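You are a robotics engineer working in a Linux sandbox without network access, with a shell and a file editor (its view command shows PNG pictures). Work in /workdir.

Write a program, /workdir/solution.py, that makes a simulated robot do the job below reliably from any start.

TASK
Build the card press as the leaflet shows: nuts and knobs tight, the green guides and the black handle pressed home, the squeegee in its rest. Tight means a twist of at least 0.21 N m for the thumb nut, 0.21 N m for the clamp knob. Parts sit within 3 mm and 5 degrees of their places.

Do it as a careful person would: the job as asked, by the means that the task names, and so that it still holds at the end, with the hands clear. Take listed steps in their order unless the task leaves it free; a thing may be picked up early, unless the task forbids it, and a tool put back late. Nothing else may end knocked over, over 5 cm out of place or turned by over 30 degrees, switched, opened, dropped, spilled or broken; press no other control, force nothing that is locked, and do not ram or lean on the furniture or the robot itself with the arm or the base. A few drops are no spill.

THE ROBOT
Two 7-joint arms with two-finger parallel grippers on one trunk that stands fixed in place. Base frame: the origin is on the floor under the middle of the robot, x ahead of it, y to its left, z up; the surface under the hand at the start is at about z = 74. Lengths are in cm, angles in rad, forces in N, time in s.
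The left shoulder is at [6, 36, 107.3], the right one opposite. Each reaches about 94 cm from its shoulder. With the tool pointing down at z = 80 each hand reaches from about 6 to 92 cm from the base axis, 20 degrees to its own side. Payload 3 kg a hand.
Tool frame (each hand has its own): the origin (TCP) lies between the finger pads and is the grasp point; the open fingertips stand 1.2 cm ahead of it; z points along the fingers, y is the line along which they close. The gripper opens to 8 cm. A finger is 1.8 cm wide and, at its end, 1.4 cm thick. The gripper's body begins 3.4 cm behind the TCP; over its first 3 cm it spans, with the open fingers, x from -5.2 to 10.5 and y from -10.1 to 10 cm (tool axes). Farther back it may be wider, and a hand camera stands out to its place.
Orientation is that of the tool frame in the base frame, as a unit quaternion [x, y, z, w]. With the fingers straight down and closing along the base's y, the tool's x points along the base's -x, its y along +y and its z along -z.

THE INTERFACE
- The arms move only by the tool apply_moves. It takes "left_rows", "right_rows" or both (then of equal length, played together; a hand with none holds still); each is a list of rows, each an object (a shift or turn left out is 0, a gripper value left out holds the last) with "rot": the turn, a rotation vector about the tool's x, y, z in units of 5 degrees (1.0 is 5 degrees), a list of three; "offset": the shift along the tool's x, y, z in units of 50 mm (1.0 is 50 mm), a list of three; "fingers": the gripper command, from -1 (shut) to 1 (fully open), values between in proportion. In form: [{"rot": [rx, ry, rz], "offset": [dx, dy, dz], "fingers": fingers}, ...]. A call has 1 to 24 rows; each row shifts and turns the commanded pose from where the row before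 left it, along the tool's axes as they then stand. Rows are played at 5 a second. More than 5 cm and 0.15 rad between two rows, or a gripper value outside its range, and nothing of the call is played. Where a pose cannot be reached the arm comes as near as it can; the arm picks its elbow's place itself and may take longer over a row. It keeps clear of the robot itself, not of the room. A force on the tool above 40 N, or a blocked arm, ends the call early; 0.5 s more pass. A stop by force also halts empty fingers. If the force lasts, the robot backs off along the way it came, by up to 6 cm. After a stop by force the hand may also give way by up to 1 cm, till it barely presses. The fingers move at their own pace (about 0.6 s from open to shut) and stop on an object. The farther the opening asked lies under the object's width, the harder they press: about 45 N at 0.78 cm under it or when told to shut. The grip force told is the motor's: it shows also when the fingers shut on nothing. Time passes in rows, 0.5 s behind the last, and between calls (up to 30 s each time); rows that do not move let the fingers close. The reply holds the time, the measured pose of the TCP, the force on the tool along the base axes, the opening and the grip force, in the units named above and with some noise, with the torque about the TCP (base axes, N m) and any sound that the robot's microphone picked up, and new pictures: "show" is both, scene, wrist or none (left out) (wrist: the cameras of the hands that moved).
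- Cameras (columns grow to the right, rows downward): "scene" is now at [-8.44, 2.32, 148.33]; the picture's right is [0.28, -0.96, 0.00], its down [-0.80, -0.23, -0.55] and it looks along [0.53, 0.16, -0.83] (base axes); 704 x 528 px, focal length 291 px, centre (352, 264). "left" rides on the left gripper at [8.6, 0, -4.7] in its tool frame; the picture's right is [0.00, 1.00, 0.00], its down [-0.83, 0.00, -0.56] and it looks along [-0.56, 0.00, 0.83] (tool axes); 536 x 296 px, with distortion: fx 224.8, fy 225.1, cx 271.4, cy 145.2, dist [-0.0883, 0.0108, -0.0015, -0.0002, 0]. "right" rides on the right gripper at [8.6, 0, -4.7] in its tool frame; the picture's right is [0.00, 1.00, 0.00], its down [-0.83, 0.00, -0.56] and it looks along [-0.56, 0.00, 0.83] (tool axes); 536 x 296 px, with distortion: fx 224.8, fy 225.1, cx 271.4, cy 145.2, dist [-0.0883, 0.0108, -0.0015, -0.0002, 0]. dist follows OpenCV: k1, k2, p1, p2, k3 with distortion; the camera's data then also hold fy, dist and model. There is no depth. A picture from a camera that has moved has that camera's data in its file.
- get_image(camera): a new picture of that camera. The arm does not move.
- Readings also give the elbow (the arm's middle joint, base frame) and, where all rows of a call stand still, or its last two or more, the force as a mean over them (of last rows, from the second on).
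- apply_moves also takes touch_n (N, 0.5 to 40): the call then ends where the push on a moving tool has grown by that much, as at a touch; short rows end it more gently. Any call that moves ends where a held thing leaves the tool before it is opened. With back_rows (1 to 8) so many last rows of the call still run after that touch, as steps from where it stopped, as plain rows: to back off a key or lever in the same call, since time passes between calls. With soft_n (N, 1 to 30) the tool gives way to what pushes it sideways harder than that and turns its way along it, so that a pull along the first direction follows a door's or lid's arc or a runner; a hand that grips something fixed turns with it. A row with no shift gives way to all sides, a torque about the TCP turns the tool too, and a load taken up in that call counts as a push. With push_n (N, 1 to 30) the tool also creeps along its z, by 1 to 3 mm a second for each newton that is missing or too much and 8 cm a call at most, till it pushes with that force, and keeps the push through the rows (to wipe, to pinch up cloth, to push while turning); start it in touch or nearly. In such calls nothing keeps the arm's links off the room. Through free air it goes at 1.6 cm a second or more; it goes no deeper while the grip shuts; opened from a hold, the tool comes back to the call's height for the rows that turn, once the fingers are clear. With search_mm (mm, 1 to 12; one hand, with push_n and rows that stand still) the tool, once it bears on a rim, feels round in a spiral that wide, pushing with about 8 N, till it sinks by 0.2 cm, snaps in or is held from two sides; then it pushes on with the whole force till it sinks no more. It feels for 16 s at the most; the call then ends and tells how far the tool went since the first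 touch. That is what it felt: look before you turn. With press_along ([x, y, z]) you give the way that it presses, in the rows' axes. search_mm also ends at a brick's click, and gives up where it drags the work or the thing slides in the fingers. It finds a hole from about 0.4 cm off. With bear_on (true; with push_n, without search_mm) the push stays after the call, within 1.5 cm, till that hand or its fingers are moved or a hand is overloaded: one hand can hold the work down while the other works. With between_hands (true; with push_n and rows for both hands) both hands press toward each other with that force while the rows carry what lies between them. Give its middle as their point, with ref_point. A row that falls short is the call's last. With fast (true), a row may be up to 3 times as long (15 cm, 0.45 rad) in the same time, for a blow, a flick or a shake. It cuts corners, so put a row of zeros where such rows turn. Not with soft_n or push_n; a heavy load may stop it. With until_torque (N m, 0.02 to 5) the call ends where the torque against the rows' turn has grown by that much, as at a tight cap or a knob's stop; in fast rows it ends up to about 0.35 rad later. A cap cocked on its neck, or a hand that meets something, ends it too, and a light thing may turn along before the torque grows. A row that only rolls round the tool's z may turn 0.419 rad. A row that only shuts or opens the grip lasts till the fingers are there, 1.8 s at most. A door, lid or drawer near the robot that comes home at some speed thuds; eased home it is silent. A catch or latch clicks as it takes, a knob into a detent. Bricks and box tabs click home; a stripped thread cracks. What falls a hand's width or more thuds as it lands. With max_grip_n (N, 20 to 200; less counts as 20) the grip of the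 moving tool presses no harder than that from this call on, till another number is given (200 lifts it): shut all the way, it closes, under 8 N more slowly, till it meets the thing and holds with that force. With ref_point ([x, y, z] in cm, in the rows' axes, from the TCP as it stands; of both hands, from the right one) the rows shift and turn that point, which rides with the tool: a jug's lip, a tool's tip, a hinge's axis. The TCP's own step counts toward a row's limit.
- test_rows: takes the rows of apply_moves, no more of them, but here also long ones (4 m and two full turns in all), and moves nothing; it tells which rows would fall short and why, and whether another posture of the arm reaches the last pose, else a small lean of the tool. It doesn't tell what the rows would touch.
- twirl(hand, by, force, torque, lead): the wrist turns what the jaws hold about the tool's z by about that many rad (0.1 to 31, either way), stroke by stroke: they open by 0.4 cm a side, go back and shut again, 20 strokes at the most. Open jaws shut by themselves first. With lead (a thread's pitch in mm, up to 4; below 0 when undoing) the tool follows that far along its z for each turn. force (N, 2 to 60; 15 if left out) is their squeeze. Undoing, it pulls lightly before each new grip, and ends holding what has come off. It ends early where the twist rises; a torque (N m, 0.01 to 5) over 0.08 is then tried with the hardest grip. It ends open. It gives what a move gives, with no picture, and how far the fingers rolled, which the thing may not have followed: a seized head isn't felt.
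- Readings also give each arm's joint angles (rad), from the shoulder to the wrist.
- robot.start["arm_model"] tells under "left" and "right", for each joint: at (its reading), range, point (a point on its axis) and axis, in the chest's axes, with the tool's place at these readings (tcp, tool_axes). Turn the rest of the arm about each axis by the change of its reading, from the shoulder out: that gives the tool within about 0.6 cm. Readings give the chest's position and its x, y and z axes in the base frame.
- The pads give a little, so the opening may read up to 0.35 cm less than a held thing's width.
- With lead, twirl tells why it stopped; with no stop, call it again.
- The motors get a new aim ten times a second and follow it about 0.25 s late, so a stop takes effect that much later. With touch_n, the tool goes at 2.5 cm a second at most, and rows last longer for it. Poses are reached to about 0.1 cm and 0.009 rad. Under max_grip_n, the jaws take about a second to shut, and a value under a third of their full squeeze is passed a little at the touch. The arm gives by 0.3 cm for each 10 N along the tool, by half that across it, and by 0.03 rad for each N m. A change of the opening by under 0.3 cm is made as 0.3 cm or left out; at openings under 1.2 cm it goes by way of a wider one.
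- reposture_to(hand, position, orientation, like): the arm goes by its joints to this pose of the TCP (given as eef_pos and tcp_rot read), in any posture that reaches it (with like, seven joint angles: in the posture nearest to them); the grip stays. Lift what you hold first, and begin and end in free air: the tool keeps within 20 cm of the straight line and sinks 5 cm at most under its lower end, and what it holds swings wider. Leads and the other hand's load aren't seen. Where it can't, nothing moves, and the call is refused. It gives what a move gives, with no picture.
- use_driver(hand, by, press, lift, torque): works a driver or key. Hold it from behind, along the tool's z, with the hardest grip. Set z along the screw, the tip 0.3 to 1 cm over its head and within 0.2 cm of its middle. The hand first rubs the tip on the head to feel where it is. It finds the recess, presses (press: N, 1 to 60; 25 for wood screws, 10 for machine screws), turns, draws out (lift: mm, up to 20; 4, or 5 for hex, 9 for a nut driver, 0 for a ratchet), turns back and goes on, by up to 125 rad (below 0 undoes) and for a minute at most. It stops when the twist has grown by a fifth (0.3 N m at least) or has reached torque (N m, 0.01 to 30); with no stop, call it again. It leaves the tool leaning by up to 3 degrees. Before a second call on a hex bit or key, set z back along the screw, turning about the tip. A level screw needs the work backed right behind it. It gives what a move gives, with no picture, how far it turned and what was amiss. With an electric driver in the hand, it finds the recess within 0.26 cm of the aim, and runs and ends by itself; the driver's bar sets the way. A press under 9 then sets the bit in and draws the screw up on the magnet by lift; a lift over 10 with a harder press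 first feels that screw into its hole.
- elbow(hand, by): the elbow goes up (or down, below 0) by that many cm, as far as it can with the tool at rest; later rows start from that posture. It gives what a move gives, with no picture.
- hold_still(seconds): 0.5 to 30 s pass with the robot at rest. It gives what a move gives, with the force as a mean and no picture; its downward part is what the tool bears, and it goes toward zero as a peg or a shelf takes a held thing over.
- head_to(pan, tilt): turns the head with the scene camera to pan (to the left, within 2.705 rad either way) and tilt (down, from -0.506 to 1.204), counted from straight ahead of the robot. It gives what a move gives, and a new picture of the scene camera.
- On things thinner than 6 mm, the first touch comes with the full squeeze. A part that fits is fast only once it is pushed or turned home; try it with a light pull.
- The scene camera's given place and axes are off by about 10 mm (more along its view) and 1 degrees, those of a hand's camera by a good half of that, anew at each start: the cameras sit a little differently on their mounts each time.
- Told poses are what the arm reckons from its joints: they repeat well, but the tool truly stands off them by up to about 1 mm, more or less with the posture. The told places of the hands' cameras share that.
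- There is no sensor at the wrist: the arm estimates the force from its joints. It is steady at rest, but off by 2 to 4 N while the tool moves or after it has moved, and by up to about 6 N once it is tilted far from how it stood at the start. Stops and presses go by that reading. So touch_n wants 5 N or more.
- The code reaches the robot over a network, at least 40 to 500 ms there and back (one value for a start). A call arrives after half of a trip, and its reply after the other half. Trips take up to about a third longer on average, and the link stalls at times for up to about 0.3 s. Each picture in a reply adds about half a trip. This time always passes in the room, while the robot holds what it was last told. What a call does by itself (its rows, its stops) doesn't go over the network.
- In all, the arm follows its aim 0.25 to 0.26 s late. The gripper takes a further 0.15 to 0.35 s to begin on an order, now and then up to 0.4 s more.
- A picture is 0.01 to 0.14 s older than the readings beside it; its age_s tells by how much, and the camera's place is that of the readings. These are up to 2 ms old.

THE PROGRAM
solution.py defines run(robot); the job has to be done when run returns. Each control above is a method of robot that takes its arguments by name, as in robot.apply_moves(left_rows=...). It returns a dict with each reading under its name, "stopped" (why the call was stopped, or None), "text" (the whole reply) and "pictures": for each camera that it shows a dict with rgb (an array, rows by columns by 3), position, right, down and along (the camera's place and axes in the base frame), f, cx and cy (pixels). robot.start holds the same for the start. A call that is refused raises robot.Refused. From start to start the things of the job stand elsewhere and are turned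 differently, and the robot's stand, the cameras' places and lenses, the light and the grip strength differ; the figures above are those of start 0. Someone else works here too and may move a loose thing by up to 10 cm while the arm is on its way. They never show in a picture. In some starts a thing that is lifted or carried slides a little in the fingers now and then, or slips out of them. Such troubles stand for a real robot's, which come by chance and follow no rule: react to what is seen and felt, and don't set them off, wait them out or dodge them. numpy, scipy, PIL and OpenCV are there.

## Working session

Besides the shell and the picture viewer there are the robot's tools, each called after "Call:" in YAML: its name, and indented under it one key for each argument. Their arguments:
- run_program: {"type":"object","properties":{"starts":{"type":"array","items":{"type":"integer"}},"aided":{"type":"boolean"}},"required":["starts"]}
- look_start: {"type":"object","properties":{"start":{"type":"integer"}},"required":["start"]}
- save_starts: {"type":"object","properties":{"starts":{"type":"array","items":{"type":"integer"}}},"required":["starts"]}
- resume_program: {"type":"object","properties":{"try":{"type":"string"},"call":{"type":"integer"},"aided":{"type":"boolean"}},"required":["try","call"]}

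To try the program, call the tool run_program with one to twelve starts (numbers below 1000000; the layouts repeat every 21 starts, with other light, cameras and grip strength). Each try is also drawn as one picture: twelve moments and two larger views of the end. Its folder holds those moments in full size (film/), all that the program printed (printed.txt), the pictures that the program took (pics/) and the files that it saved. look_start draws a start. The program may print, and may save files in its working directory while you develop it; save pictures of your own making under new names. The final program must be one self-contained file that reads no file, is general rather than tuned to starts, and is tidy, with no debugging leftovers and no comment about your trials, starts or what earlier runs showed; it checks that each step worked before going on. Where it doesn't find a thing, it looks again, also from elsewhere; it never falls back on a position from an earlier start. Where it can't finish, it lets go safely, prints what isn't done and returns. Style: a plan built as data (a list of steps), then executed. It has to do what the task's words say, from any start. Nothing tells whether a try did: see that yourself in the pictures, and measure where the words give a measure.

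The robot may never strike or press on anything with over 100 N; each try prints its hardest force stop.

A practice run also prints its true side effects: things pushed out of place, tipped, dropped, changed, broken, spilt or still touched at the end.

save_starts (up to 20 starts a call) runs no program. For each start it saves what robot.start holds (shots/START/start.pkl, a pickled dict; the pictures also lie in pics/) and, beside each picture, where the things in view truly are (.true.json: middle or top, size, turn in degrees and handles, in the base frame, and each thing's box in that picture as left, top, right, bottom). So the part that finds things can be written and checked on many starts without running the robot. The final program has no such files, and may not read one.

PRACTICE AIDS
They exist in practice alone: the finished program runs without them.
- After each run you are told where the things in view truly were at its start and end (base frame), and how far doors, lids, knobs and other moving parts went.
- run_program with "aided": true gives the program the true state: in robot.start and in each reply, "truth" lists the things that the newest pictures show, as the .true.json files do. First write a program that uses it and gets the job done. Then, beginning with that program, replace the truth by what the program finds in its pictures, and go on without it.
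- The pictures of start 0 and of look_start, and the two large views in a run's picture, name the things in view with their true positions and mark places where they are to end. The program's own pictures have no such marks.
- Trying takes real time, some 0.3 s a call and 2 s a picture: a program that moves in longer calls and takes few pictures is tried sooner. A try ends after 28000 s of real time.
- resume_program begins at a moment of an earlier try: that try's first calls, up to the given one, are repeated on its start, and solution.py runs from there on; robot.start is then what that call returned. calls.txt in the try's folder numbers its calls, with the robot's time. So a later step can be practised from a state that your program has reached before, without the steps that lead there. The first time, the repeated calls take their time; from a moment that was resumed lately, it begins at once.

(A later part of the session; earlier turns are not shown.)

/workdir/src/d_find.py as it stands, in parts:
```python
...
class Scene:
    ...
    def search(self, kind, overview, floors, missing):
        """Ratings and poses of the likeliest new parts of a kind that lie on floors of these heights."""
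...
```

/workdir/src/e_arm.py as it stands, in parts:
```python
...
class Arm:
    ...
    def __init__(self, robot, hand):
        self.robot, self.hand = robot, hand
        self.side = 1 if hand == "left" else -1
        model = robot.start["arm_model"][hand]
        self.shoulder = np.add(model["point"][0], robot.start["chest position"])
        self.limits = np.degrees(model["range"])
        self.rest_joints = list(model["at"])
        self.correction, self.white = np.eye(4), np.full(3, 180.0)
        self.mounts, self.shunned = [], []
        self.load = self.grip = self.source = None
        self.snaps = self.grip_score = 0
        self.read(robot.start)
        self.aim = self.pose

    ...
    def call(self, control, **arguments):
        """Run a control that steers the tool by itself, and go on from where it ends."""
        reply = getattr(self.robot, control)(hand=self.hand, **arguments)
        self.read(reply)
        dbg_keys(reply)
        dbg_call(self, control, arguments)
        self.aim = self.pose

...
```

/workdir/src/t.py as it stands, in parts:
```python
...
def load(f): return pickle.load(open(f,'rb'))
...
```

Call:
run_program:
  starts: [417,418,419,420,428,431,432,433,434,435]

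```text
start 417: the program ran to its end; ended at 2209 s after 703 calls; force stops 0; side effects: none; picture: runs/036_start417/film.png
truly, at the start (base frame, cm): bearing block middle [44.1, -1.4, 75.2], turned 67.0 degrees; bearing cover middle [73.7, -25.4, 75.2], turned 119.0 degrees; bearing block middle [63.2, -8.9, 75.9], turned 3.0 degrees; bearing cover middle [54.2, -22.5, 75.3], turned -172.0 degrees; hinge beam middle [56.5, 47.0, 77.1], turned -90.0 degrees; small screen middle [71.0, 47.0, 76.3], turned -90.0 degrees; clamp bar middle [76.0, -11.0, 75.3], turned -90.0 degrees; card squeegee middle [50.0, 47.0, 77.8], turned -90.0 degrees; thumb nut middle [58.0, 0.0, 75.6], turned -90.0 degrees; thumb nut middle [53.9, -4.7, 75.6], turned 67.0 degrees; clamp knob middle [85.5, -18.3, 74.9], turned 86.0 degrees; clamp knob middle [63.7, -24.8, 75.8], turned -96.0 degrees; screen guide middle [44.6, 5.9, 75.1], turned 155.0 degrees; screen guide middle [57.8, -10.7, 76.0], turned 144.0 degrees; screen guide middle [50.7, -28.1, 75.1], turned -29.0 degrees; screen guide middle [68.5, -16.1, 76.0], turned -168.0 degrees
truly, at the end (base frame, cm): bearing block middle [73.7, 27.4, 77.9], turned 87.0 degrees; bearing cover middle [73.7, 27.4, 79.3], turned 87.0 degrees; bearing block middle [72.8, 6.5, 77.9], turned -93.0 degrees; bearing cover middle [72.7, 6.4, 79.3], turned 87.0 degrees; hinge beam middle [70.9, 17.0, 79.1], turned -93.0 degrees; small screen middle [62.0, 17.4, 78.7], turned -93.0 degrees; clamp bar middle [70.7, 16.9, 79.3], turned 88.0 degrees; card squeegee middle [49.7, 18.1, 79.8], turned -93.0 degrees; thumb nut middle [74.8, 6.3, 80.5], turned -171.0 degrees; thumb nut middle [75.9, 27.3, 80.5], turned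 24.0 degrees; clamp knob middle [71.0, 22.5, 80.7], turned -10.0 degrees; clamp knob middle [70.4, 11.5, 80.7], turned -143.0 degrees; screen guide middle [52.8, 12.4, 77.4], turned -20.0 degrees; screen guide middle [57.7, 27.5, 77.4], turned -165.0 degrees; screen guide middle [56.8, 7.9, 77.4], turned 44.0 degrees; screen guide middle [53.3, 23.4, 77.4], turned 158.0 degrees
In place: block
In place: block
In place: beam
In place: cover
In place: cover
In place: nut
In place: nut
In place: guide
In place: guide
In place: guide
In place: guide
In place: screen
In place: bar
Setback: the knob is not tight
In place: knob
In place: knob
In place: handle
In place: squeegee
The card press is built.

start 418: the program ran to its end; ended at 2275 s after 722 calls; force stops 0; side effects: none; picture: runs/036_start418/film.png
truly, at the start (base frame, cm): bearing block middle [45.1, 6.2, 75.9], turned -158.0 degrees; bearing cover middle [54.0, -17.4, 75.0], turned 169.0 degrees; bearing block middle [50.4, -0.7, 75.9], turned -172.0 degrees; bearing cover middle [38.6, -22.4, 74.4], turned -158.0 degrees; hinge beam middle [46.5, 57.0, 77.1], turned -90.0 degrees; small screen middle [66.1, 61.9, 76.3], turned 154.0 degrees; clamp bar middle [71.0, -3.4, 75.2], turned -5.0 degrees; card squeegee middle [40.0, 57.0, 77.8], turned -90.0 degrees; thumb nut middle [68.5, 6.9, 75.6], turned -69.0 degrees; thumb nut middle [35.7, 19.3, 74.9], turned 149.0 degrees; clamp knob middle [35.8, -5.8, 75.0], turned 166.0 degrees; clamp knob middle [36.1, 1.8, 75.0], turned -168.0 degrees; screen guide middle [38.0, 9.7, 76.0], turned 25.0 degrees; screen guide middle [45.2, -6.7, 76.0], turned 82.0 degrees; screen guide middle [34.9, -12.4, 75.1], turned -126.0 degrees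; screen guide middle [58.4, -10.3, 76.0], turned -178.0 degrees
truly, at the end (base frame, cm): bearing block middle [63.9, 38.5, 77.9], turned 90.0 degrees; bearing cover middle [63.9, 38.5, 79.3], turned -90.0 degrees; bearing block middle [63.9, 17.5, 77.9], turned -90.0 degrees; bearing cover middle [63.8, 17.4, 79.3], turned -90.0 degrees; hinge beam middle [61.6, 28.0, 79.1], turned -90.0 degrees; small screen middle [52.6, 28.1, 78.7], turned -90.0 degrees; clamp bar middle [61.4, 28.0, 79.3], turned 90.0 degrees; card squeegee middle [40.5, 28.1, 79.8], turned -90.0 degrees; thumb nut middle [66.0, 17.4, 80.5], turned -39.0 degrees; thumb nut middle [66.1, 38.4, 80.5], turned -160.0 degrees; clamp knob middle [61.4, 22.5, 80.7], turned 175.0 degrees; clamp knob middle [61.4, 33.5, 80.7], turned -145.0 degrees; screen guide middle [48.0, 37.8, 77.4], turned -66.0 degrees; screen guide middle [47.9, 18.2, 77.4], turned -18.0 degrees; screen guide middle [43.7, 22.5, 77.4], turned -21.0 degrees; screen guide middle [43.7, 33.5, 77.4], turned 22.0 degrees
In place: block
In place: block
In place: beam
In place: cover
In place: cover
In place: nut
In place: nut
In place: guide
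In place: guide
In place: guide
In place: guide
In place: screen
Setback: the left hand did not get there: stopped in row 11 (left hand): the held thing left the tool; the commanded pose is now the measured one
Setback: the fingers could not get at the bar
In place: bar
In place: knob
In place: knob
In place: handle
In place: squeegee
The card press is built.

start 419: the program ran to its end; ended at 1876 s after 595 calls; force stops 0; side effects: none; picture: runs/036_start419/film.png
truly, at the start (base frame, cm): bearing block middle [61.5, 3.0, 75.9], turned -90.0 degrees; bearing cover middle [60.7, -21.0, 75.1], turned 12.0 degrees; bearing block middle [59.0, -5.2, 75.9], turned 177.0 degrees; bearing cover middle [52.8, -18.9, 75.3], turned -90.0 degrees; hinge beam middle [54.6, 52.0, 77.1], turned -109.0 degrees; small screen middle [73.6, 57.0, 76.3], turned -84.0 degrees; clamp bar middle [74.1, -10.7, 75.3], turned 12.0 degrees; card squeegee middle [45.0, 52.0, 77.8], turned -90.0 degrees; thumb nut middle [67.0, -1.9, 75.6], turned -60.0 degrees; thumb nut middle [53.0, -0.5, 75.6], turned -90.0 degrees; clamp knob middle [50.4, -9.1, 75.8], turned -59.0 degrees; clamp knob middle [68.5, -21.1, 75.1], turned -77.0 degrees; screen guide middle [45.5, 5.7, 76.1], turned 96.0 degrees; screen guide middle [39.9, -4.9, 75.1], turned -123.0 degrees; screen guide middle [50.7, -27.8, 75.1], turned -125.0 degrees; screen guide middle [43.2, -13.7, 76.0], turned 92.0 degrees
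truly, at the end (base frame, cm): bearing block middle [69.0, 12.4, 77.9], turned 89.0 degrees; bearing cover middle [68.8, 33.4, 79.3], turned -90.0 degrees; bearing block middle [68.9, 33.4, 77.9], turned -90.0 degrees; bearing cover middle [68.9, 12.5, 79.3], turned 90.0 degrees; hinge beam middle [66.6, 23.0, 79.1], turned -90.0 degrees; small screen middle [57.5, 23.0, 78.7], turned -90.0 degrees; clamp bar middle [66.3, 23.0, 79.3], turned -90.0 degrees; card squeegee middle [45.4, 23.0, 79.8], turned -90.0 degrees; thumb nut middle [71.0, 33.4, 80.5], turned -176.0 degrees; thumb nut middle [71.0, 12.4, 80.5], turned -98.0 degrees; clamp knob middle [66.4, 17.5, 80.7], turned 116.0 degrees; clamp knob middle [66.3, 28.5, 80.7], turned -123.0 degrees; screen guide middle [48.7, 17.5, 77.4], turned -31.0 degrees; screen guide middle [48.7, 28.5, 77.4], turned 176.0 degrees; screen guide middle [52.9, 32.8, 77.4], turned -175.0 degrees; screen guide middle [52.9, 13.2, 77.4], turned -50.0 degrees
In place: block
In place: block
In place: beam
In place: cover
In place: cover
In place: nut
In place: nut
In place: guide
In place: guide
In place: guide
In place: guide
In place: screen
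In place: bar
In place: knob
In place: knob
In place: handle
In place: squeegee
The card press is built.

start 420: the program ran to its end; ended at 2169 s after 679 calls; force stops 0; side effects: none; picture: runs/036_start420/film.png
truly, at the start (base frame, cm): bearing block middle [66.0, 12.5, 75.4], turned 0.0 degrees; bearing cover middle [51.4, -21.8, 75.0], turned 18.0 degrees; bearing block middle [51.5, -3.0, 75.9], turned -90.0 degrees; bearing cover middle [57.7, -19.7, 75.3], turned -13.0 degrees; hinge beam middle [41.5, 52.0, 77.1], turned -90.0 degrees; small screen middle [59.8, 60.8, 76.3], turned 119.0 degrees; clamp bar middle [61.0, -6.0, 75.3], turned -90.0 degrees; card squeegee middle [35.0, 52.0, 77.8], turned -90.0 degrees; thumb nut middle [50.8, 3.7, 75.6], turned 5.0 degrees; thumb nut middle [32.8, -0.1, 75.6], turned -38.0 degrees; clamp knob middle [37.5, -18.4, 75.8], turned 109.0 degrees; clamp knob middle [48.6, -8.7, 75.8], turned -62.0 degrees; screen guide middle [30.5, 23.3, 75.1], turned -154.0 degrees; screen guide middle [31.2, -22.6, 75.1], turned -159.0 degrees; screen guide middle [66.6, -5.5, 75.1], turned 129.0 degrees; screen guide middle [29.8, -14.5, 75.3], turned -176.0 degrees
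truly, at the end (base frame, cm): bearing block middle [58.9, 33.4, 77.9], turned -90.0 degrees; bearing cover middle [59.0, 33.4, 79.3], turned 90.0 degrees; bearing block middle [58.9, 12.4, 77.9], turned 90.0 degrees; bearing cover middle [58.9, 12.5, 79.3], turned 90.0 degrees; hinge beam middle [56.5, 23.0, 79.1], turned -90.0 degrees; small screen middle [47.4, 23.0, 78.7], turned -90.0 degrees; clamp bar middle [56.2, 23.0, 79.3], turned -90.0 degrees; card squeegee middle [35.4, 23.1, 79.8], turned 90.0 degrees; thumb nut middle [61.0, 12.5, 80.5], turned 169.0 degrees; thumb nut middle [61.0, 33.5, 80.5], turned 133.0 degrees; clamp knob middle [56.3, 28.5, 80.7], turned -134.0 degrees; clamp knob middle [56.3, 17.5, 80.7], turned 80.0 degrees; screen guide middle [38.7, 28.5, 77.4], turned 137.0 degrees; screen guide middle [38.7, 17.5, 77.4], turned -8.0 degrees; screen guide middle [42.9, 13.2, 77.4], turned -18.0 degrees; screen guide middle [42.9, 32.8, 77.4], turned 158.0 degrees
In place: block
In place: block
In place: beam
In place: cover
In place: cover
In place: nut
In place: nut
In place: guide
In place: guide
In place: guide
In place: guide
In place: screen
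Setback: the bar does not sit in its place
In place: bar
In place: knob
In place: knob
In place: handle
In place: squeegee
The card press is built.

start 428: the program ran to its end; ended at 4194 s after 1462 calls; force stops 0; side effects: press squeegee on the floor; picture: runs/036_start428/film.png
truly, at the start (base frame, cm): bearing block middle [71.5, 3.0, 75.9], turned -90.0 degrees; bearing cover middle [51.9, -14.9, 75.3], turned -143.0 degrees; bearing block middle [90.8, -10.0, 75.0], turned 71.0 degrees; bearing cover middle [64.2, -18.0, 75.3], turned 109.0 degrees; hinge beam middle [64.5, 52.8, 77.1], turned 81.0 degrees; small screen middle [82.6, 58.1, 76.3], turned -38.0 degrees; clamp bar middle [81.0, -6.0, 75.3], turned -90.0 degrees; card squeegee middle [52.1, 49.5, 77.6], turned 84.0 degrees; thumb nut middle [76.0, -1.8, 75.6], turned 178.0 degrees; thumb nut middle [63.0, -0.5, 75.6], turned -90.0 degrees; clamp knob middle [74.6, -26.5, 74.9], turned -56.0 degrees; clamp knob middle [68.9, -24.9, 74.9], turned -147.0 degrees; screen guide middle [62.5, 4.7, 76.0], turned -84.0 degrees; screen guide middle [69.5, -4.2, 76.0], turned 120.0 degrees; screen guide middle [60.7, -11.8, 76.0], turned -155.0 degrees; screen guide middle [55.3, -24.7, 75.1], turned -138.0 degrees
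truly, at the end (base frame, cm): bearing block middle [78.7, 12.3, 77.9], turned -91.0 degrees; bearing cover middle [79.0, 33.2, 79.3], turned -90.0 degrees; bearing block middle [79.0, 33.2, 77.9], turned -91.0 degrees; bearing cover middle [78.8, 12.3, 79.3], turned 90.0 degrees; hinge beam middle [76.4, 22.6, 79.1], turned -91.0 degrees; small screen middle [67.4, 22.7, 78.7], turned -90.0 degrees; clamp bar middle [76.2, 22.6, 79.3], turned -90.0 degrees; thumb nut middle [81.0, 33.2, 80.5], turned -110.0 degrees; thumb nut middle [80.8, 12.2, 80.5], turned -9.0 degrees; clamp knob middle [76.2, 17.1, 80.7], turned -13.0 degrees; clamp knob middle [76.3, 28.1, 80.7], turned -160.0 degrees; screen guide middle [62.9, 32.6, 77.4], turned 57.0 degrees; screen guide middle [58.6, 17.4, 77.4], turned 121.0 degrees; screen guide middle [58.7, 28.4, 77.4], turned 148.0 degrees; screen guide middle [62.8, 13.0, 77.4], turned 39.0 degrees; lifting handle middle [60.4, 22.7, 80.2], turned 98.0 degrees
Setback: the left hand did not get there: stopped in row 6 (left hand): the held thing left the tool; the commanded pose is now the measured one
Setback: the right hand did not get there: stopped in row 24 (right hand): the held thing left the tool; the commanded pose is now the measured one
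In place: block
In place: block
In place: beam
In place: cover
In place: cover
In place: nut
In place: nut
In place: guide
In place: guide
In place: guide
In place: guide
In place: screen
In place: bar
In place: knob
In place: knob
In place: handle
Setback: the squeegee is not in the fingers
Setback: a squeegee is not to be seen
Setback: a squeegee is not to be seen
Setback: a squeegee is not to be seen
Setback: a squeegee is not to be seen
Setback: a squeegee is not to be seen
Setback: a squeegee is not to be seen
Setback: a squeegee is not to be seen
Setback: a squeegee is not to be seen
Setback: a squeegee is not to be seen
Not done: squeegee

start 431: the program ran to its end; ended at 2392 s after 817 calls; force stops 0; side effects: none; picture: runs/036_start431/film.png
truly, at the start (base frame, cm): bearing block middle [54.2, 6.4, 75.9], turned 87.0 degrees; bearing cover middle [53.9, -7.5, 75.3], turned -176.0 degrees; bearing block middle [42.5, -8.0, 75.9], turned -115.0 degrees; bearing cover middle [78.5, -4.9, 74.4], turned -19.0 degrees; hinge beam middle [41.5, 52.0, 77.1], turned -90.0 degrees; small screen middle [63.4, 57.6, 76.3], turned -87.0 degrees; clamp bar middle [61.0, -6.0, 75.3], turned -90.0 degrees; card squeegee middle [35.0, 52.0, 77.8], turned -90.0 degrees; thumb nut middle [53.7, 1.5, 75.6], turned 93.0 degrees; thumb nut middle [66.0, -1.4, 74.9], turned 86.0 degrees; clamp knob middle [61.2, -24.0, 74.9], turned -4.0 degrees; clamp knob middle [30.0, -18.2, 74.9], turned -102.0 degrees; screen guide middle [33.2, 3.4, 76.0], turned -56.0 degrees; screen guide middle [43.9, -14.7, 76.0], turned -22.0 degrees; screen guide middle [52.0, -23.1, 75.1], turned 143.0 degrees; screen guide middle [37.7, -21.7, 75.1], turned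 -19.0 degrees
truly, at the end (base frame, cm): bearing block middle [58.9, 33.5, 77.9], turned 90.0 degrees; bearing cover middle [58.9, 12.4, 79.3], turned 90.0 degrees; bearing block middle [58.8, 12.4, 77.9], turned 90.0 degrees; bearing cover middle [58.9, 33.5, 79.3], turned -90.0 degrees; hinge beam middle [56.5, 23.0, 79.1], turned -90.0 degrees; small screen middle [47.5, 23.1, 78.7], turned -90.0 degrees; clamp bar middle [56.3, 23.0, 79.3], turned -90.0 degrees; card squeegee middle [35.4, 23.0, 79.8], turned 90.0 degrees; thumb nut middle [61.0, 12.5, 80.5], turned -149.0 degrees; thumb nut middle [61.0, 33.5, 80.5], turned 74.0 degrees; clamp knob middle [56.3, 28.5, 80.7], turned -38.0 degrees; clamp knob middle [56.3, 17.5, 80.7], turned -157.0 degrees; screen guide middle [38.7, 17.5, 77.4], turned -168.0 degrees; screen guide middle [42.9, 32.8, 77.4], turned -99.0 degrees; screen guide middle [38.7, 28.5, 77.4], turned 175.0 degrees; screen guide middle [42.9, 13.2, 77.4], turned -142.0 degrees
Setback: the block is not in the fingers
In place: block
In place: block
Setback: the beam does not sit in its place
In place: beam
In place: cover
Setback: the cover does not lie as it seemed to
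In place: cover
In place: nut
In place: nut
In place: guide
In place: guide
In place: guide
In place: guide
In place: screen
In place: bar
In place: knob
In place: knob
In place: handle
In place: squeegee
The card press is built.

start 432: the program ran to its end; ended at 1819 s after 604 calls; force stops 0; side effects: none; picture: runs/036_start432/film.png
truly, at the start (base frame, cm): bearing block middle [46.5, -7.0, 75.9], turned -90.0 degrees; bearing cover middle [45.9, -13.1, 75.3], turned -1.0 degrees; bearing block middle [74.5, -13.0, 75.0], turned 35.0 degrees; bearing cover middle [47.9, -22.0, 75.3], turned 95.0 degrees; hinge beam middle [36.5, 42.0, 77.1], turned -90.0 degrees; small screen middle [53.0, 48.4, 76.3], turned 24.0 degrees; clamp bar middle [56.0, -16.0, 75.3], turned -90.0 degrees; card squeegee middle [25.5, 45.5, 76.8], turned 103.0 degrees; thumb nut middle [54.2, -3.7, 75.6], turned 176.0 degrees; thumb nut middle [39.7, -3.6, 75.6], turned 75.0 degrees; clamp knob middle [28.1, -12.2, 75.8], turned 121.0 degrees; clamp knob middle [29.7, -35.0, 74.9], turned -128.0 degrees; screen guide middle [28.7, -3.7, 76.0], turned 157.0 degrees; screen guide middle [39.8, -31.4, 75.4], turned -66.0 degrees; screen guide middle [40.1, -38.0, 75.1], turned -117.0 degrees; screen guide middle [52.1, -32.7, 75.1], turned -131.0 degrees
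truly, at the end (base frame, cm): bearing block middle [53.9, 2.5, 77.9], turned -90.0 degrees; bearing cover middle [53.8, 23.5, 79.3], turned 90.0 degrees; bearing block middle [53.9, 23.5, 77.9], turned -90.0 degrees; bearing cover middle [53.9, 2.5, 79.3], turned -90.0 degrees; hinge beam middle [51.5, 12.9, 79.1], turned -90.0 degrees; small screen middle [42.5, 13.0, 78.7], turned -91.0 degrees; clamp bar middle [51.3, 12.9, 79.3], turned -90.0 degrees; card squeegee middle [30.4, 13.1, 79.8], turned -90.0 degrees; thumb nut middle [56.0, 2.5, 80.5], turned -150.0 degrees; thumb nut middle [56.0, 23.5, 80.5], turned 150.0 degrees; clamp knob middle [51.3, 7.4, 80.7], turned -115.0 degrees; clamp knob middle [51.3, 18.4, 80.7], turned -23.0 degrees; screen guide middle [33.7, 7.5, 77.4], turned -20.0 degrees; screen guide middle [37.9, 22.8, 77.4], turned -51.0 degrees; screen guide middle [33.7, 18.5, 77.4], turned -162.0 degrees; screen guide middle [37.9, 3.2, 77.4], turned -113.0 degrees
In place: block
In place: block
In place: beam
In place: cover
In place: cover
In place: nut
In place: nut
In place: guide
In place: guide
In place: guide
In place: guide
In place: screen
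In place: bar
In place: knob
In place: knob
In place: handle
In place: squeegee
The card press is built.

start 433: the program ran to its end; ended at 1968 s after 616 calls; force stops 0; side effects: none; picture: runs/036_start433/film.png
truly, at the start (base frame, cm): bearing block middle [52.0, 5.6, 75.9], turned -64.0 degrees; bearing cover middle [55.8, -12.8, 75.3], turned 13.0 degrees; bearing block middle [67.1, -1.0, 75.4], turned -14.0 degrees; bearing cover middle [44.8, -21.2, 74.4], turned 3.0 degrees; hinge beam middle [41.5, 57.0, 77.1], turned -90.0 degrees; small screen middle [59.5, 60.9, 76.3], turned 160.0 degrees; clamp bar middle [61.0, -1.0, 75.3], turned -90.0 degrees; card squeegee middle [30.1, 48.6, 76.7], turned 95.0 degrees; thumb nut middle [43.0, 10.0, 75.6], turned -90.0 degrees; thumb nut middle [30.5, 11.0, 74.7], turned -46.0 degrees; clamp knob middle [29.9, -4.8, 74.9], turned -66.0 degrees; clamp knob middle [32.5, -19.9, 74.9], turned -101.0 degrees; screen guide middle [42.7, 5.1, 76.0], turned -34.0 degrees; screen guide middle [50.6, -9.8, 76.0], turned -167.0 degrees; screen guide middle [51.1, -5.3, 76.0], turned -102.0 degrees; screen guide middle [30.8, -11.8, 75.1], turned -80.0 degrees
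truly, at the end (base frame, cm): bearing block middle [58.9, 17.5, 77.9], turned 90.0 degrees; bearing cover middle [59.0, 38.5, 79.3], turned 90.0 degrees; bearing block middle [59.0, 38.5, 77.9], turned 90.0 degrees; bearing cover middle [58.9, 17.4, 79.3], turned 90.0 degrees; hinge beam middle [56.6, 27.9, 79.1], turned -90.0 degrees; small screen middle [47.6, 28.0, 78.7], turned -90.0 degrees; clamp bar middle [56.4, 27.9, 79.3], turned -91.0 degrees; card squeegee middle [35.5, 28.1, 79.8], turned -90.0 degrees; thumb nut middle [61.0, 17.5, 80.5], turned -161.0 degrees; thumb nut middle [61.1, 38.5, 80.5], turned -159.0 degrees; clamp knob middle [56.4, 33.4, 80.7], turned 86.0 degrees; clamp knob middle [56.4, 22.4, 80.7], turned -95.0 degrees; screen guide middle [43.0, 37.8, 77.4], turned -85.0 degrees; screen guide middle [38.7, 22.5, 77.4], turned 3.0 degrees; screen guide middle [38.8, 33.5, 77.4], turned -172.0 degrees; screen guide middle [42.9, 18.2, 77.4], turned 25.0 degrees
Setback: the block is not where it was
In place: block
In place: block
In place: beam
In place: cover
In place: cover
In place: nut
In place: nut
In place: guide
In place: guide
In place: guide
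In place: guide
In place: screen
In place: bar
In place: knob
In place: knob
In place: handle
In place: squeegee
The card press is built.

start 434: the program ran to its end; ended at 1932 s after 605 calls; force stops 0; side effects: none; picture: runs/036_start434/film.png
truly, at the start (base frame, cm): bearing block middle [46.5, 8.0, 75.9], turned -90.0 degrees; bearing cover middle [45.6, -7.3, 75.3], turned -103.0 degrees; bearing block middle [46.9, -2.9, 75.9], turned 92.0 degrees; bearing cover middle [63.6, -6.9, 74.4], turned -151.0 degrees; hinge beam middle [36.5, 57.0, 77.1], turned -90.0 degrees; small screen middle [55.0, 65.7, 76.3], turned -106.0 degrees; clamp bar middle [56.0, -1.0, 75.3], turned -90.0 degrees; card squeegee middle [30.0, 57.0, 77.8], turned -90.0 degrees; thumb nut middle [54.5, 10.4, 75.6], turned -141.0 degrees; thumb nut middle [61.0, 5.4, 74.9], turned 82.0 degrees; clamp knob middle [26.0, -14.1, 75.0], turned 98.0 degrees; clamp knob middle [37.2, -2.9, 75.8], turned -95.0 degrees; screen guide middle [25.4, 6.0, 75.3], turned -110.0 degrees; screen guide middle [25.1, 1.7, 75.1], turned -175.0 degrees; screen guide middle [48.8, -16.8, 75.1], turned 64.0 degrees; screen guide middle [35.4, -17.7, 75.1], turned 78.0 degrees
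truly, at the end (base frame, cm): bearing block middle [53.8, 17.5, 77.9], turned -90.0 degrees; bearing cover middle [53.9, 17.6, 79.3], turned 90.0 degrees; bearing block middle [53.8, 38.6, 77.9], turned 92.0 degrees; bearing cover middle [53.8, 38.5, 79.3], turned -90.0 degrees; hinge beam middle [51.5, 28.1, 79.1], turned -90.0 degrees; small screen middle [42.5, 28.1, 78.7], turned -90.0 degrees; clamp bar middle [51.2, 28.0, 79.3], turned -90.0 degrees; card squeegee middle [30.4, 27.9, 79.8], turned 90.0 degrees; thumb nut middle [56.0, 17.6, 80.5], turned -129.0 degrees; thumb nut middle [55.9, 38.6, 80.5], turned 111.0 degrees; clamp knob middle [51.3, 33.6, 80.7], turned 172.0 degrees; clamp knob middle [51.3, 22.6, 80.7], turned -80.0 degrees; screen guide middle [37.8, 37.8, 77.4], turned -11.0 degrees; screen guide middle [33.7, 22.4, 77.4], turned 3.0 degrees; screen guide middle [37.9, 18.2, 77.4], turned -36.0 degrees; screen guide middle [33.6, 33.4, 77.4], turned 11.0 degrees
In place: block
In place: block
In place: beam
In place: cover
In place: cover
In place: nut
In place: nut
In place: guide
In place: guide
In place: guide
In place: guide
In place: screen
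In place: bar
In place: knob
In place: knob
In place: handle
In place: squeegee
The card press is built.

start 435: the program ran to its end; ended at 1875 s after 573 calls; force stops 0; side effects: none; picture: runs/036_start435/film.png
truly, at the start (base frame, cm): bearing block middle [53.8, 4.7, 75.9], turned -67.0 degrees; bearing cover middle [65.4, -19.8, 75.3], turned -45.0 degrees; bearing block middle [47.6, -12.0, 75.9], turned 123.0 degrees; bearing cover middle [56.9, -20.1, 75.3], turned 139.0 degrees; hinge beam middle [48.5, 53.7, 77.1], turned 121.0 degrees; small screen middle [68.3, 55.8, 76.3], turned -6.0 degrees; clamp bar middle [66.0, -6.0, 75.3], turned -90.0 degrees; card squeegee middle [34.6, 46.0, 76.7], turned -87.0 degrees; thumb nut middle [38.3, -1.9, 75.6], turned 160.0 degrees; thumb nut middle [65.0, 6.0, 75.6], turned -172.0 degrees; clamp knob middle [37.2, -13.7, 75.8], turned -78.0 degrees; clamp knob middle [57.2, -7.5, 75.8], turned 25.0 degrees; screen guide middle [35.6, 5.4, 75.1], turned 158.0 degrees; screen guide middle [50.9, -26.1, 75.1], turned -39.0 degrees; screen guide middle [48.1, -5.7, 76.0], turned 147.0 degrees; screen guide middle [34.6, -24.6, 75.1], turned 122.0 degrees
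truly, at the end (base frame, cm): bearing block middle [64.0, 12.5, 77.9], turned -90.0 degrees; bearing cover middle [63.9, 12.5, 79.3], turned -91.0 degrees; bearing block middle [63.9, 33.4, 77.9], turned 90.0 degrees; bearing cover middle [64.0, 33.4, 79.3], turned 90.0 degrees; hinge beam middle [61.6, 23.0, 79.1], turned -90.0 degrees; small screen middle [52.5, 23.1, 78.7], turned -90.0 degrees; clamp bar middle [61.3, 23.0, 79.3], turned -90.0 degrees; card squeegee middle [40.4, 23.1, 79.8], turned -90.0 degrees; thumb nut middle [66.0, 33.5, 80.5], turned -5.0 degrees; thumb nut middle [66.0, 12.5, 80.5], turned 59.0 degrees; clamp knob middle [61.4, 28.5, 80.7], turned -47.0 degrees; clamp knob middle [61.4, 17.5, 80.7], turned 70.0 degrees; screen guide middle [47.9, 13.2, 77.4], turned -155.0 degrees; screen guide middle [47.9, 32.8, 77.4], turned -120.0 degrees; screen guide middle [43.7, 17.5, 77.4], turned 134.0 degrees; screen guide middle [43.7, 28.5, 77.4], turned -68.0 degrees
In place: block
In place: block
In place: beam
In place: cover
In place: cover
In place: nut
In place: nut
In place: guide
In place: guide
In place: guide
In place: guide
In place: screen
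In place: bar
In place: knob
In place: knob
In place: handle
In place: squeegee
The card press is built.
```

```bash
cd /workdir/runs/036_start428; ls pics | head -5; ls pics | wc -l; grep -n twirl calls.txt | tail -3; ls pics/*.png | sed 's/.*\///' | awk -F_ '$1+0>760 && $1+0<860' | tr '\n' ' '; echo; cd ../036_start417; grep twirl calls.txt | tr '\n' '|'; cat /workdir/src/mont.py
```

```text
000_left.json
000_left.png
000_right.json
000_right.png
000_scene.json
1164
696:696 2193.1 s twirl
698:698 2258.5 s twirl
700:700 2316.2 s twirl
768_left.png 770_left.png 773_left.png 775_left.png 777_right.png 779_right.png 781_right.png 786_right.png 789_right.png 795_left.png 797_left.png 799_left.png 804_left.png 806_left.png 816_left.png 818_left.png 821_left.png 824_left.png 827_left.png 832_left.png 833_left.png 837_right.png 839_right.png 841_right.png 843_right.png 845_right.png 847_right.png 849_right.png 851_right.png 853_right.png 855_left.png 857_left.png 859_left.png 
223 514.6 s twirl|225 579.4 s twirl|227 645.1 s twirl|229 693.1 s twirl|253 784.4 s twirl|255 848.7 s twirl|257 931.4 s twirl|534 1559.2 s twirl|590 1708.5 s twirl|592 1773.9 s twirl|594 1823.5 s twirl|641 1973.5 s twirl|643 2039.6 s twirl|645 2089.5 s twirl|import sys, glob, cv2, numpy as np
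run=sys.argv[1]
ims=[]
for d in sorted(glob.glob(f'/workdir/runs/{run}_start*')):
    ps=sorted(glob.glob(d+'/pics/*.png'), key=lambda p:int(p.split('/')[-1].split('_')[0]))
    im=cv2.imread(ps[-1]); cv2.putText(im,d.split('_')[-1],(5,20),0,0.6,(0,0,255),2); ims.append(im)
while len(ims)%3: ims.append(ims[0]*0)
cv2.imwrite('/workdir/v/mont.png',np.vstack([np.hstack(ims[i:i+3]) for i in range(0,len(ims),3)]))
```

```bash
cd /workdir/src; cat > pp.py <<'E'
# pp.py RUN cols scale call...: montage of the program's pictures with the tool's place
import sys,glob,json,cv2,numpy as np
run,cols,s=sys.argv[1],int(sys.argv[2]),float(sys.argv[3]); ims=[]
for c in sys.argv[4:]:
    f=glob.glob('/workdir/runs/%s/pics/%03d_*.png'%(run,int(c)))[0]; j=json.load(open(f[:-3]+'json'))
    a,d=np.array(j['along']),np.array(j['down']); x=-.56*a-.83*d; z=.83*a-.56*d; t=np.array(j['position'])-8.6*x+4.7*z
    print(f.split('/')[-1],'tcp',t.round(1),'z',z.round(2))
    im=cv2.resize(cv2.imread(f),None,fx=s,fy=s,interpolation=cv2.INTER_AREA); cv2.putText(im,c,(3,14),0,.5,(0,255,255),1); ims.append(im)
while len(ims)%cols: ims.append(ims[0]*0)
cv2.imwrite('/workdir/v/a.png',np.vstack([np.hstack(ims[i:i+cols]) for i in range(0,len(ims),cols)]))
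E
python3 pp.py 036_start428 3 0.75 818 821 824 827 832 833; sed -n 827,836p ../runs/036_start428/calls.txt | tr '\n' '|'
```

```text
818_left.png tcp [60.1 21.3 85.5] z [ 0. -0. -1.]
821_left.png tcp [49.8 49.  85.8] z [ 0.18  0.01 -0.99]
824_left.png tcp [54.2 49.3 85.9] z [-0.17  0.05 -0.99]
827_left.png tcp [51.9 49.5 83. ] z [ 0.  0. -1.]
832_left.png tcp [51.8 49.5 82.7] z [-0.  0. -1.]
833_left.png tcp [51.8 49.5 82.7] z [-0.  0. -1.]
827 2601.0 s apply_moves|828 2602.0 s apply_moves|829 2604.0 s apply_moves|830 2604.9 s apply_moves|831 2607.1 s apply_moves|832 2608.2 s apply_moves|833 2610.5 s apply_moves|834 2611.5 s apply_moves|835 2613.7 s apply_moves|836 2614.6 s apply_moves|
```

View /workdir/v/a.png

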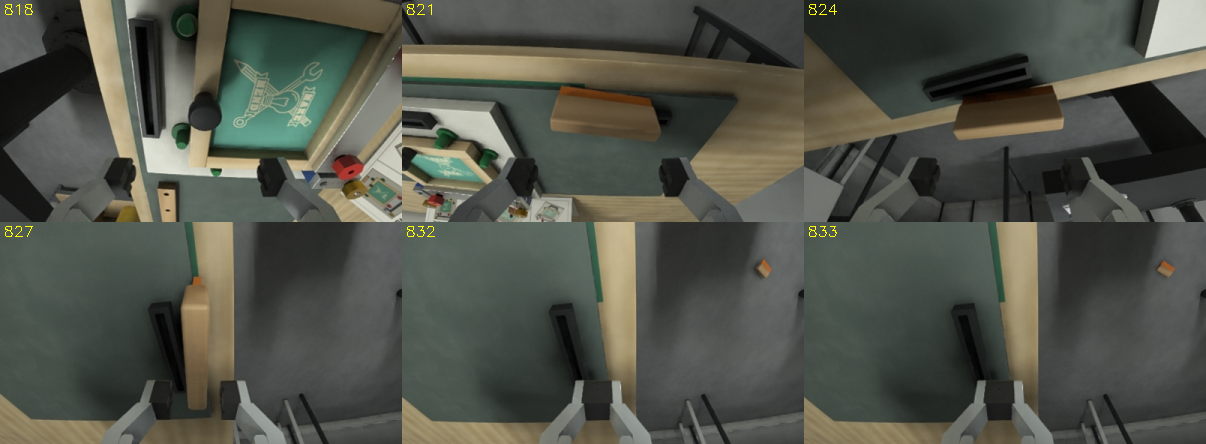

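```bash
cd /workdir/src; ls ../runs/036_start417/pics/*.png | sed 's/.*\///' | awk -F_ '($1+0>505 && $1+0<540)||($1+0>572&&$1+0<602)' | tr '\n' ' '; sed -n 526,537p ../runs/036_start417/calls.txt | tr '\n' '|'; cp ../solution.py ../bak/solution_036.py; cat > ../solution.py <<'E'
def run(robot):
    print(robot.start["stopped"]); print(robot.start["text"][:1800])
E
```

```text
506_left.png 512_left.png 514_left.png 517_right.png 519_right.png 521_right.png 526_right.png 528_right.png 534_left.png 536_left.png 538_left.png 575_left.png 577_left.png 580_left.png 585_left.png 587_left.png 594_right.png 596_right.png 598_right.png 600_right.png 526 1523.5 s apply_moves|527 1524.8 s apply_moves|528 1526.2 s apply_moves|529 1527.2 s apply_moves|530 1531.7 s apply_moves|531 1532.7 s apply_moves|532 1534.1 s apply_moves|533 1536.4 s apply_moves|534 1559.2 s twirl|535 1560.8 s apply_moves|536 1566.1 s apply_moves|537 1570.3 s apply_moves|
```

Call:
resume_program:
  try: "036_start417"
  call: 534
  aided: true

```text
start 417: the program ran to its end; ended at 1559 s after 0 calls; force stops 0; side effects: press beam is still touched; picture: runs/037_start417/film.png
truly, at the start (base frame, cm): bearing block middle [44.1, -1.4, 75.2], turned 67.0 degrees; bearing cover middle [73.7, -25.4, 75.2], turned 119.0 degrees; bearing block middle [63.2, -8.9, 75.9], turned 3.0 degrees; bearing cover middle [54.2, -22.5, 75.3], turned -172.0 degrees; hinge beam middle [56.5, 47.0, 77.1], turned -90.0 degrees; small screen middle [71.0, 47.0, 76.3], turned -90.0 degrees; clamp bar middle [76.0, -11.0, 75.3], turned -90.0 degrees; card squeegee middle [50.0, 47.0, 77.8], turned -90.0 degrees; thumb nut middle [58.0, 0.0, 75.6], turned -90.0 degrees; thumb nut middle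 [53.9, -4.7, 75.6], turned 67.0 degrees; clamp knob middle [85.5, -18.3, 74.9], turned 86.0 degrees; clamp knob middle [63.7, -24.8, 75.8], turned -96.0 degrees; screen guide middle [44.6, 5.9, 75.1], turned 155.0 degrees; screen guide middle [57.8, -10.7, 76.0], turned 144.0 degrees; screen guide middle [50.7, -28.1, 75.1], turned -29.0 degrees; screen guide middle [68.5, -16.1, 76.0], turned -168.0 degrees
truly, at the end (base frame, cm): bearing block middle [73.9, 28.2, 77.9], turned 89.0 degrees; bearing cover middle [73.9, 28.1, 79.3], turned 89.0 degrees; bearing block middle [73.6, 7.2, 77.9], turned -91.0 degrees; bearing cover middle [73.6, 7.2, 79.3], turned 89.0 degrees; hinge beam middle [71.3, 17.6, 79.1], turned -91.0 degrees; small screen middle [62.3, 17.7, 78.7], turned -91.0 degrees; clamp bar middle [71.0, 17.6, 79.3], turned 90.0 degrees; card squeegee middle [50.0, 47.0, 77.8], turned -90.0 degrees; thumb nut middle [75.7, 7.1, 80.5], turned -169.0 degrees; thumb nut middle [76.0, 28.1, 80.5], turned 26.0 degrees; clamp knob middle [85.5, -18.3, 74.9], turned 86.0 degrees; clamp knob middle [65.0, 14.9, 78.7], turned -44.0 degrees; screen guide middle [53.5, 12.4, 77.4], turned -18.0 degrees; screen guide middle [57.9, 27.7, 77.4], turned -163.0 degrees; screen guide middle [57.6, 8.1, 77.4], turned 46.0 degrees; screen guide middle [53.6, 23.4, 77.4], turned 160.0 degrees
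the grip shut on nothing
clock: 1559.2
left_eef_pos: [70.71, 12.49, 82.05]
left_tcp_rot: [0.466, 0.885, -0.002, -0.001]
left_ft_force: [-0.6, -2.0, -0.9]
left_mean force: [-0.62, -1.97, -0.84]
left_ft_torque: [0.25, 0.13, 0.33]
left_grip_width: 0.5
left_gripper_force: 18.5
left_joint angles: [0.185, 0.761, 0.188, 1.625, -0.183, 0.775, -0.517]
left_elbow: [32.92, 29.39, 124.61]
right_eef_pos: [39.96, -58.07, 104.0]
right_tcp_rot: [-0.001, 1.0, -0.001, 0.0]
right_ft_force: [-0.1, -1.1, 0.9]
right_mean force: [-0.1, -1.09, 0.88]
right_ft_torque: [0.21, 0.05, -0.06]
right_grip_width: 3.65
right_gripper_force: 0.0
right_joint angles: [0.038, -0.476, -0.59, 2.56, -0.309, 1.007, -0.332]
right_elbow: [-2.19, -40.91, 138.49]
chest position: [-0.03, -0.01, 107.3]
chest axes: [[1.0, 0.0, 0.0], [0.0, 1.0, 0.0], [0.0, 0.0, 1.0]]
head pan, tilt: [0.147, 0.86]
fingers rolled: 3.84
strokes: 2
stopped: the grip shut on nothing
```

```bash
cd /workdir; cp bak/solution_036.py solution.py; cmp solution.py runs/036_start417/solution.py && echo restored
```

```text
restored
```

```bash
cd /workdir/src; ls ../runs/036_start417/pics/*.png | sed 's/.*\///' | awk -F_ '($1+0>470 && $1+0<516)' | tr '\n' ' '; sed -n 515,534p ../runs/036_start417/calls.txt | cut -d' ' -f1,2,4 | sed 's/apply_moves//' | tr '\n' '|'; echo; head -534 ../runs/036_start417/calls.txt | grep -vc apply_moves; set -- $(ls ../runs/036_start417/pics/*.png | sed 's/.*\///' | awk -F_ '($1+0>470 && $1+0<516){print $1+0}' | tail -6); python3 pp.py 036_start417 2 1 $@
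```

```text
471_right.png 476_right.png 478_right.png 488_right.png 490_right.png 494_left.png 496_left.png 498_left.png 503_left.png 506_left.png 512_left.png 514_left.png 515 1494.5 |516 1495.8 |517 1499.9 |518 1505.0 |519 1506.0 |520 1510.0 |521 1510.9 |522 1517.2 |523 1518.8 |524 1519.7 |525 1521.5 |526 1523.5 |527 1524.8 |528 1526.2 |529 1527.2 |530 1531.7 |531 1532.7 |532 1534.1 |533 1536.4 |534 1559.2 twirl|
15
496_left.png tcp [68.8 50.6 90.6] z [ 0. -0. -1.]
498_left.png tcp [70.  55.2 79.8] z [ 0.  0. -1.]
503_left.png tcp [70.  55.1 79.5] z [ 0.  0. -1.]
506_left.png tcp [61.7 25.9 81.8] z [-0. -0. -1.]
512_left.png tcp [60.5 21.3 93. ] z [ 0. -0. -1.]
514_left.png tcp [59.6 15.  93. ] z [-0.    0.01 -1.  ]
```

View /workdir/v/a.png

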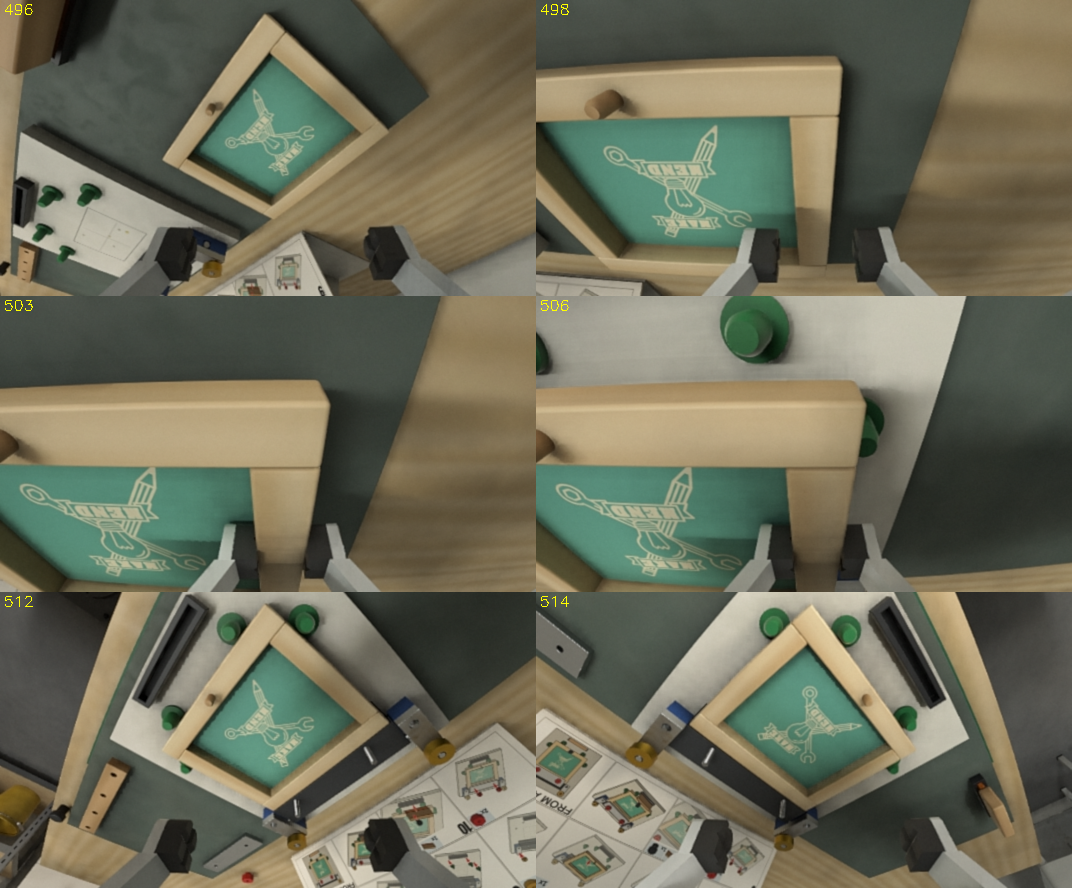

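```bash
cd /workdir/src; python3 pp.py 036_start417 2 1 577 580 585 587
```

```text
577_left.png tcp [58.2 -8.1 81.4] z [ 0.  0. -1.]
580_left.png tcp [ 57.5 -10.1  79.9] z [-0.  0. -1.]
585_left.png tcp [ 57.5 -10.1  79.6] z [-0.01 -0.   -1.  ]
587_left.png tcp [71.2 12.3 84.2] z [ 0. -0. -1.]
```

View /workdir/v/a.png

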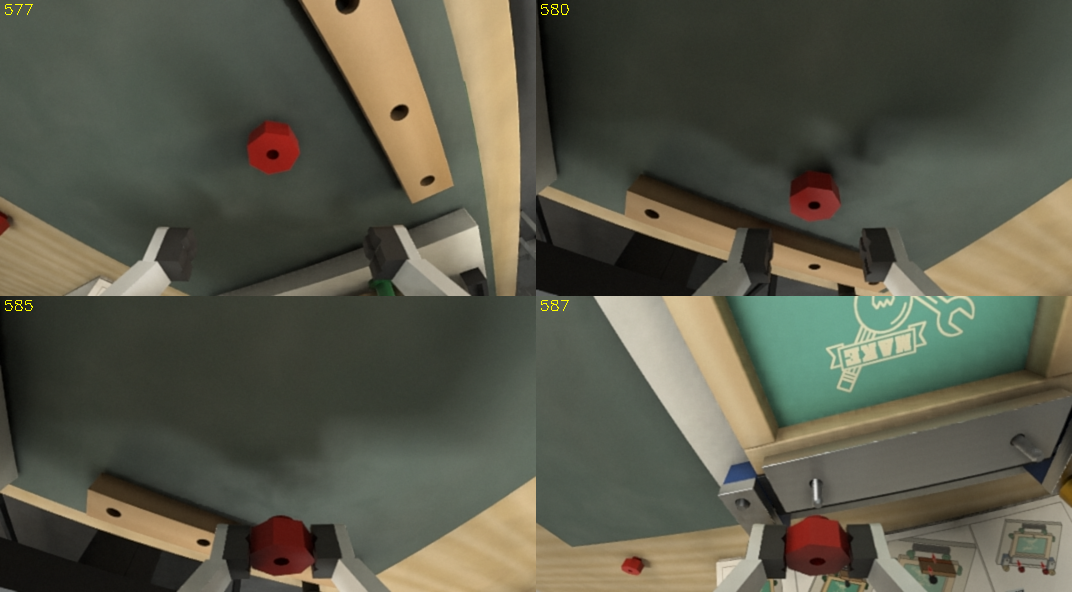

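```bash
cd /workdir/src; cat > t36.py <<'E'
import glob,re,collections,numpy as np
D=collections.defaultdict(list)
for f in sorted(glob.glob('/workdir/runs/0[23]*/log.txt')):
    step=None
    for l in open(f):
        m=re.search(r'=== STEP \d+ (\w+)',l)
        if m: step=m[1]
        m=re.search(r'\] (inserted|searched) \[([^\]]*)\]',l)
        if m and step in('nut','knob'): D[step,m[1]].append(float(m[2].split()[2]))
for k,v in D.items(): print(k,len(v),np.sort(v).round(2)[np.unique(np.linspace(0,len(v)-1,25).astype(int))].tolist())
E
python3 t36.py; grep -h twirl ../runs/034_start416/log.txt | cut -c1-330 | sed -n '1p;8,11p'; cat > ../solution.py <<'E'
def run(robot):
    print(robot.start["text"][:420])
    r = robot.apply_moves(left_rows=[{}], show="both")
    print([t for t in r["truth"] if "knob" in str(t) or "beam" in str(t) or "bar" in str(t)] if isinstance(r["truth"], list) else str(r["truth"])[:100])
E
```

```text
('nut', 'inserted') 74 [0.56, 0.7, 0.72, 0.74, 0.75, 0.76, 0.76, 0.77, 0.77, 0.78, 0.78, 0.78, 0.79, 0.79, 0.8, 0.8, 0.8, 0.81, 0.82, 0.82, 0.82, 0.84, 0.85, 1.45, 1.61]
('knob', 'inserted') 80 [0.48, 0.54, 0.55, 0.57, 0.57, 0.58, 0.59, 0.6, 0.6, 0.61, 0.62, 0.62, 0.63, 0.64, 0.65, 0.67, 1.43, 1.44, 1.48, 1.49, 1.5, 1.52, 1.53, 1.55, 1.58]
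('knob', 'searched') 28 [0.51, 0.54, 0.55, 0.56, 0.56, 0.57, 0.58, 0.58, 0.59, 0.59, 0.6, 0.6, 0.6, 0.6, 0.61, 0.61, 0.62, 0.62, 0.62, 0.63, 0.63, 0.63, 0.64, 0.65, 0.66]
('nut', 'searched') 6 [0.55, 0.69, 0.74, 0.79, 0.81, 0.83]
[190 439 720]     l twirl {'by': 12, 'torque': 0.38, 'lead': 1.25}  [66.13  7.48 82.02] e [ 0.03  0.04 -0.12] [  -0.2   -0.9 -148.2] F [1. 0. 0.] T [0.06 0.23 0.13] w 4.26 0 J-0/44/28 fingers rolled: 12.008 strokes: 5
[490 1490 1938]     l twirl {'by': 31, 'torque': 0.38, 'lead': 0.1}  [61.29 12.42 81.82] e [-0.03 -0.05 -0.11] [   0.4    0.1 -141. ] F [ 0.  2. -1.] T [-0.32  0.02  0.1 ] w 4.06 0 J-21/43/45 fingers rolled: 18.151 strokes: 7
[492 1547 2039]     l twirl {'by': 31, 'torque': 0.38, 'lead': 0.1}  [61.34 12.36 81.79] e [ 0.05 -0.06 -0.14] [  0.   -0.2 133.1] F [-0.  1.  0.] T [-0.45  0.07 -0.11] w 4.03 0 J-0/34/23 fingers rolled: 7.924 strokes: 6 stopped: the twist at the wrist rose to the torque asked for
[539 1688 2242]     l twirl {'by': 12, 'torque': 0.38, 'lead': 1}  [61.24 23.41 81.91] e [ 0.21  0.   -0.19] [   1.8   -0.8 -147.6] F [ 0.  2. -1.] T [-0.33  0.07 -0.03] w 4.06 0 J-16/30/28 fingers rolled: 12.008 strokes: 5
[541 1753 2366]     l twirl {'by': 31, 'torque': 0.38, 'lead': 0.1}  [61.31 23.38 81.79] e [ 0.07 -0.03 -0.14] [ -0.7  -0.5 -80.8] F [-0.  2. -1.] T [-0.52  0.07  0.03] w 4.06 0 J-33/38/45 fingers rolled: 17.104 strokes: 6
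```

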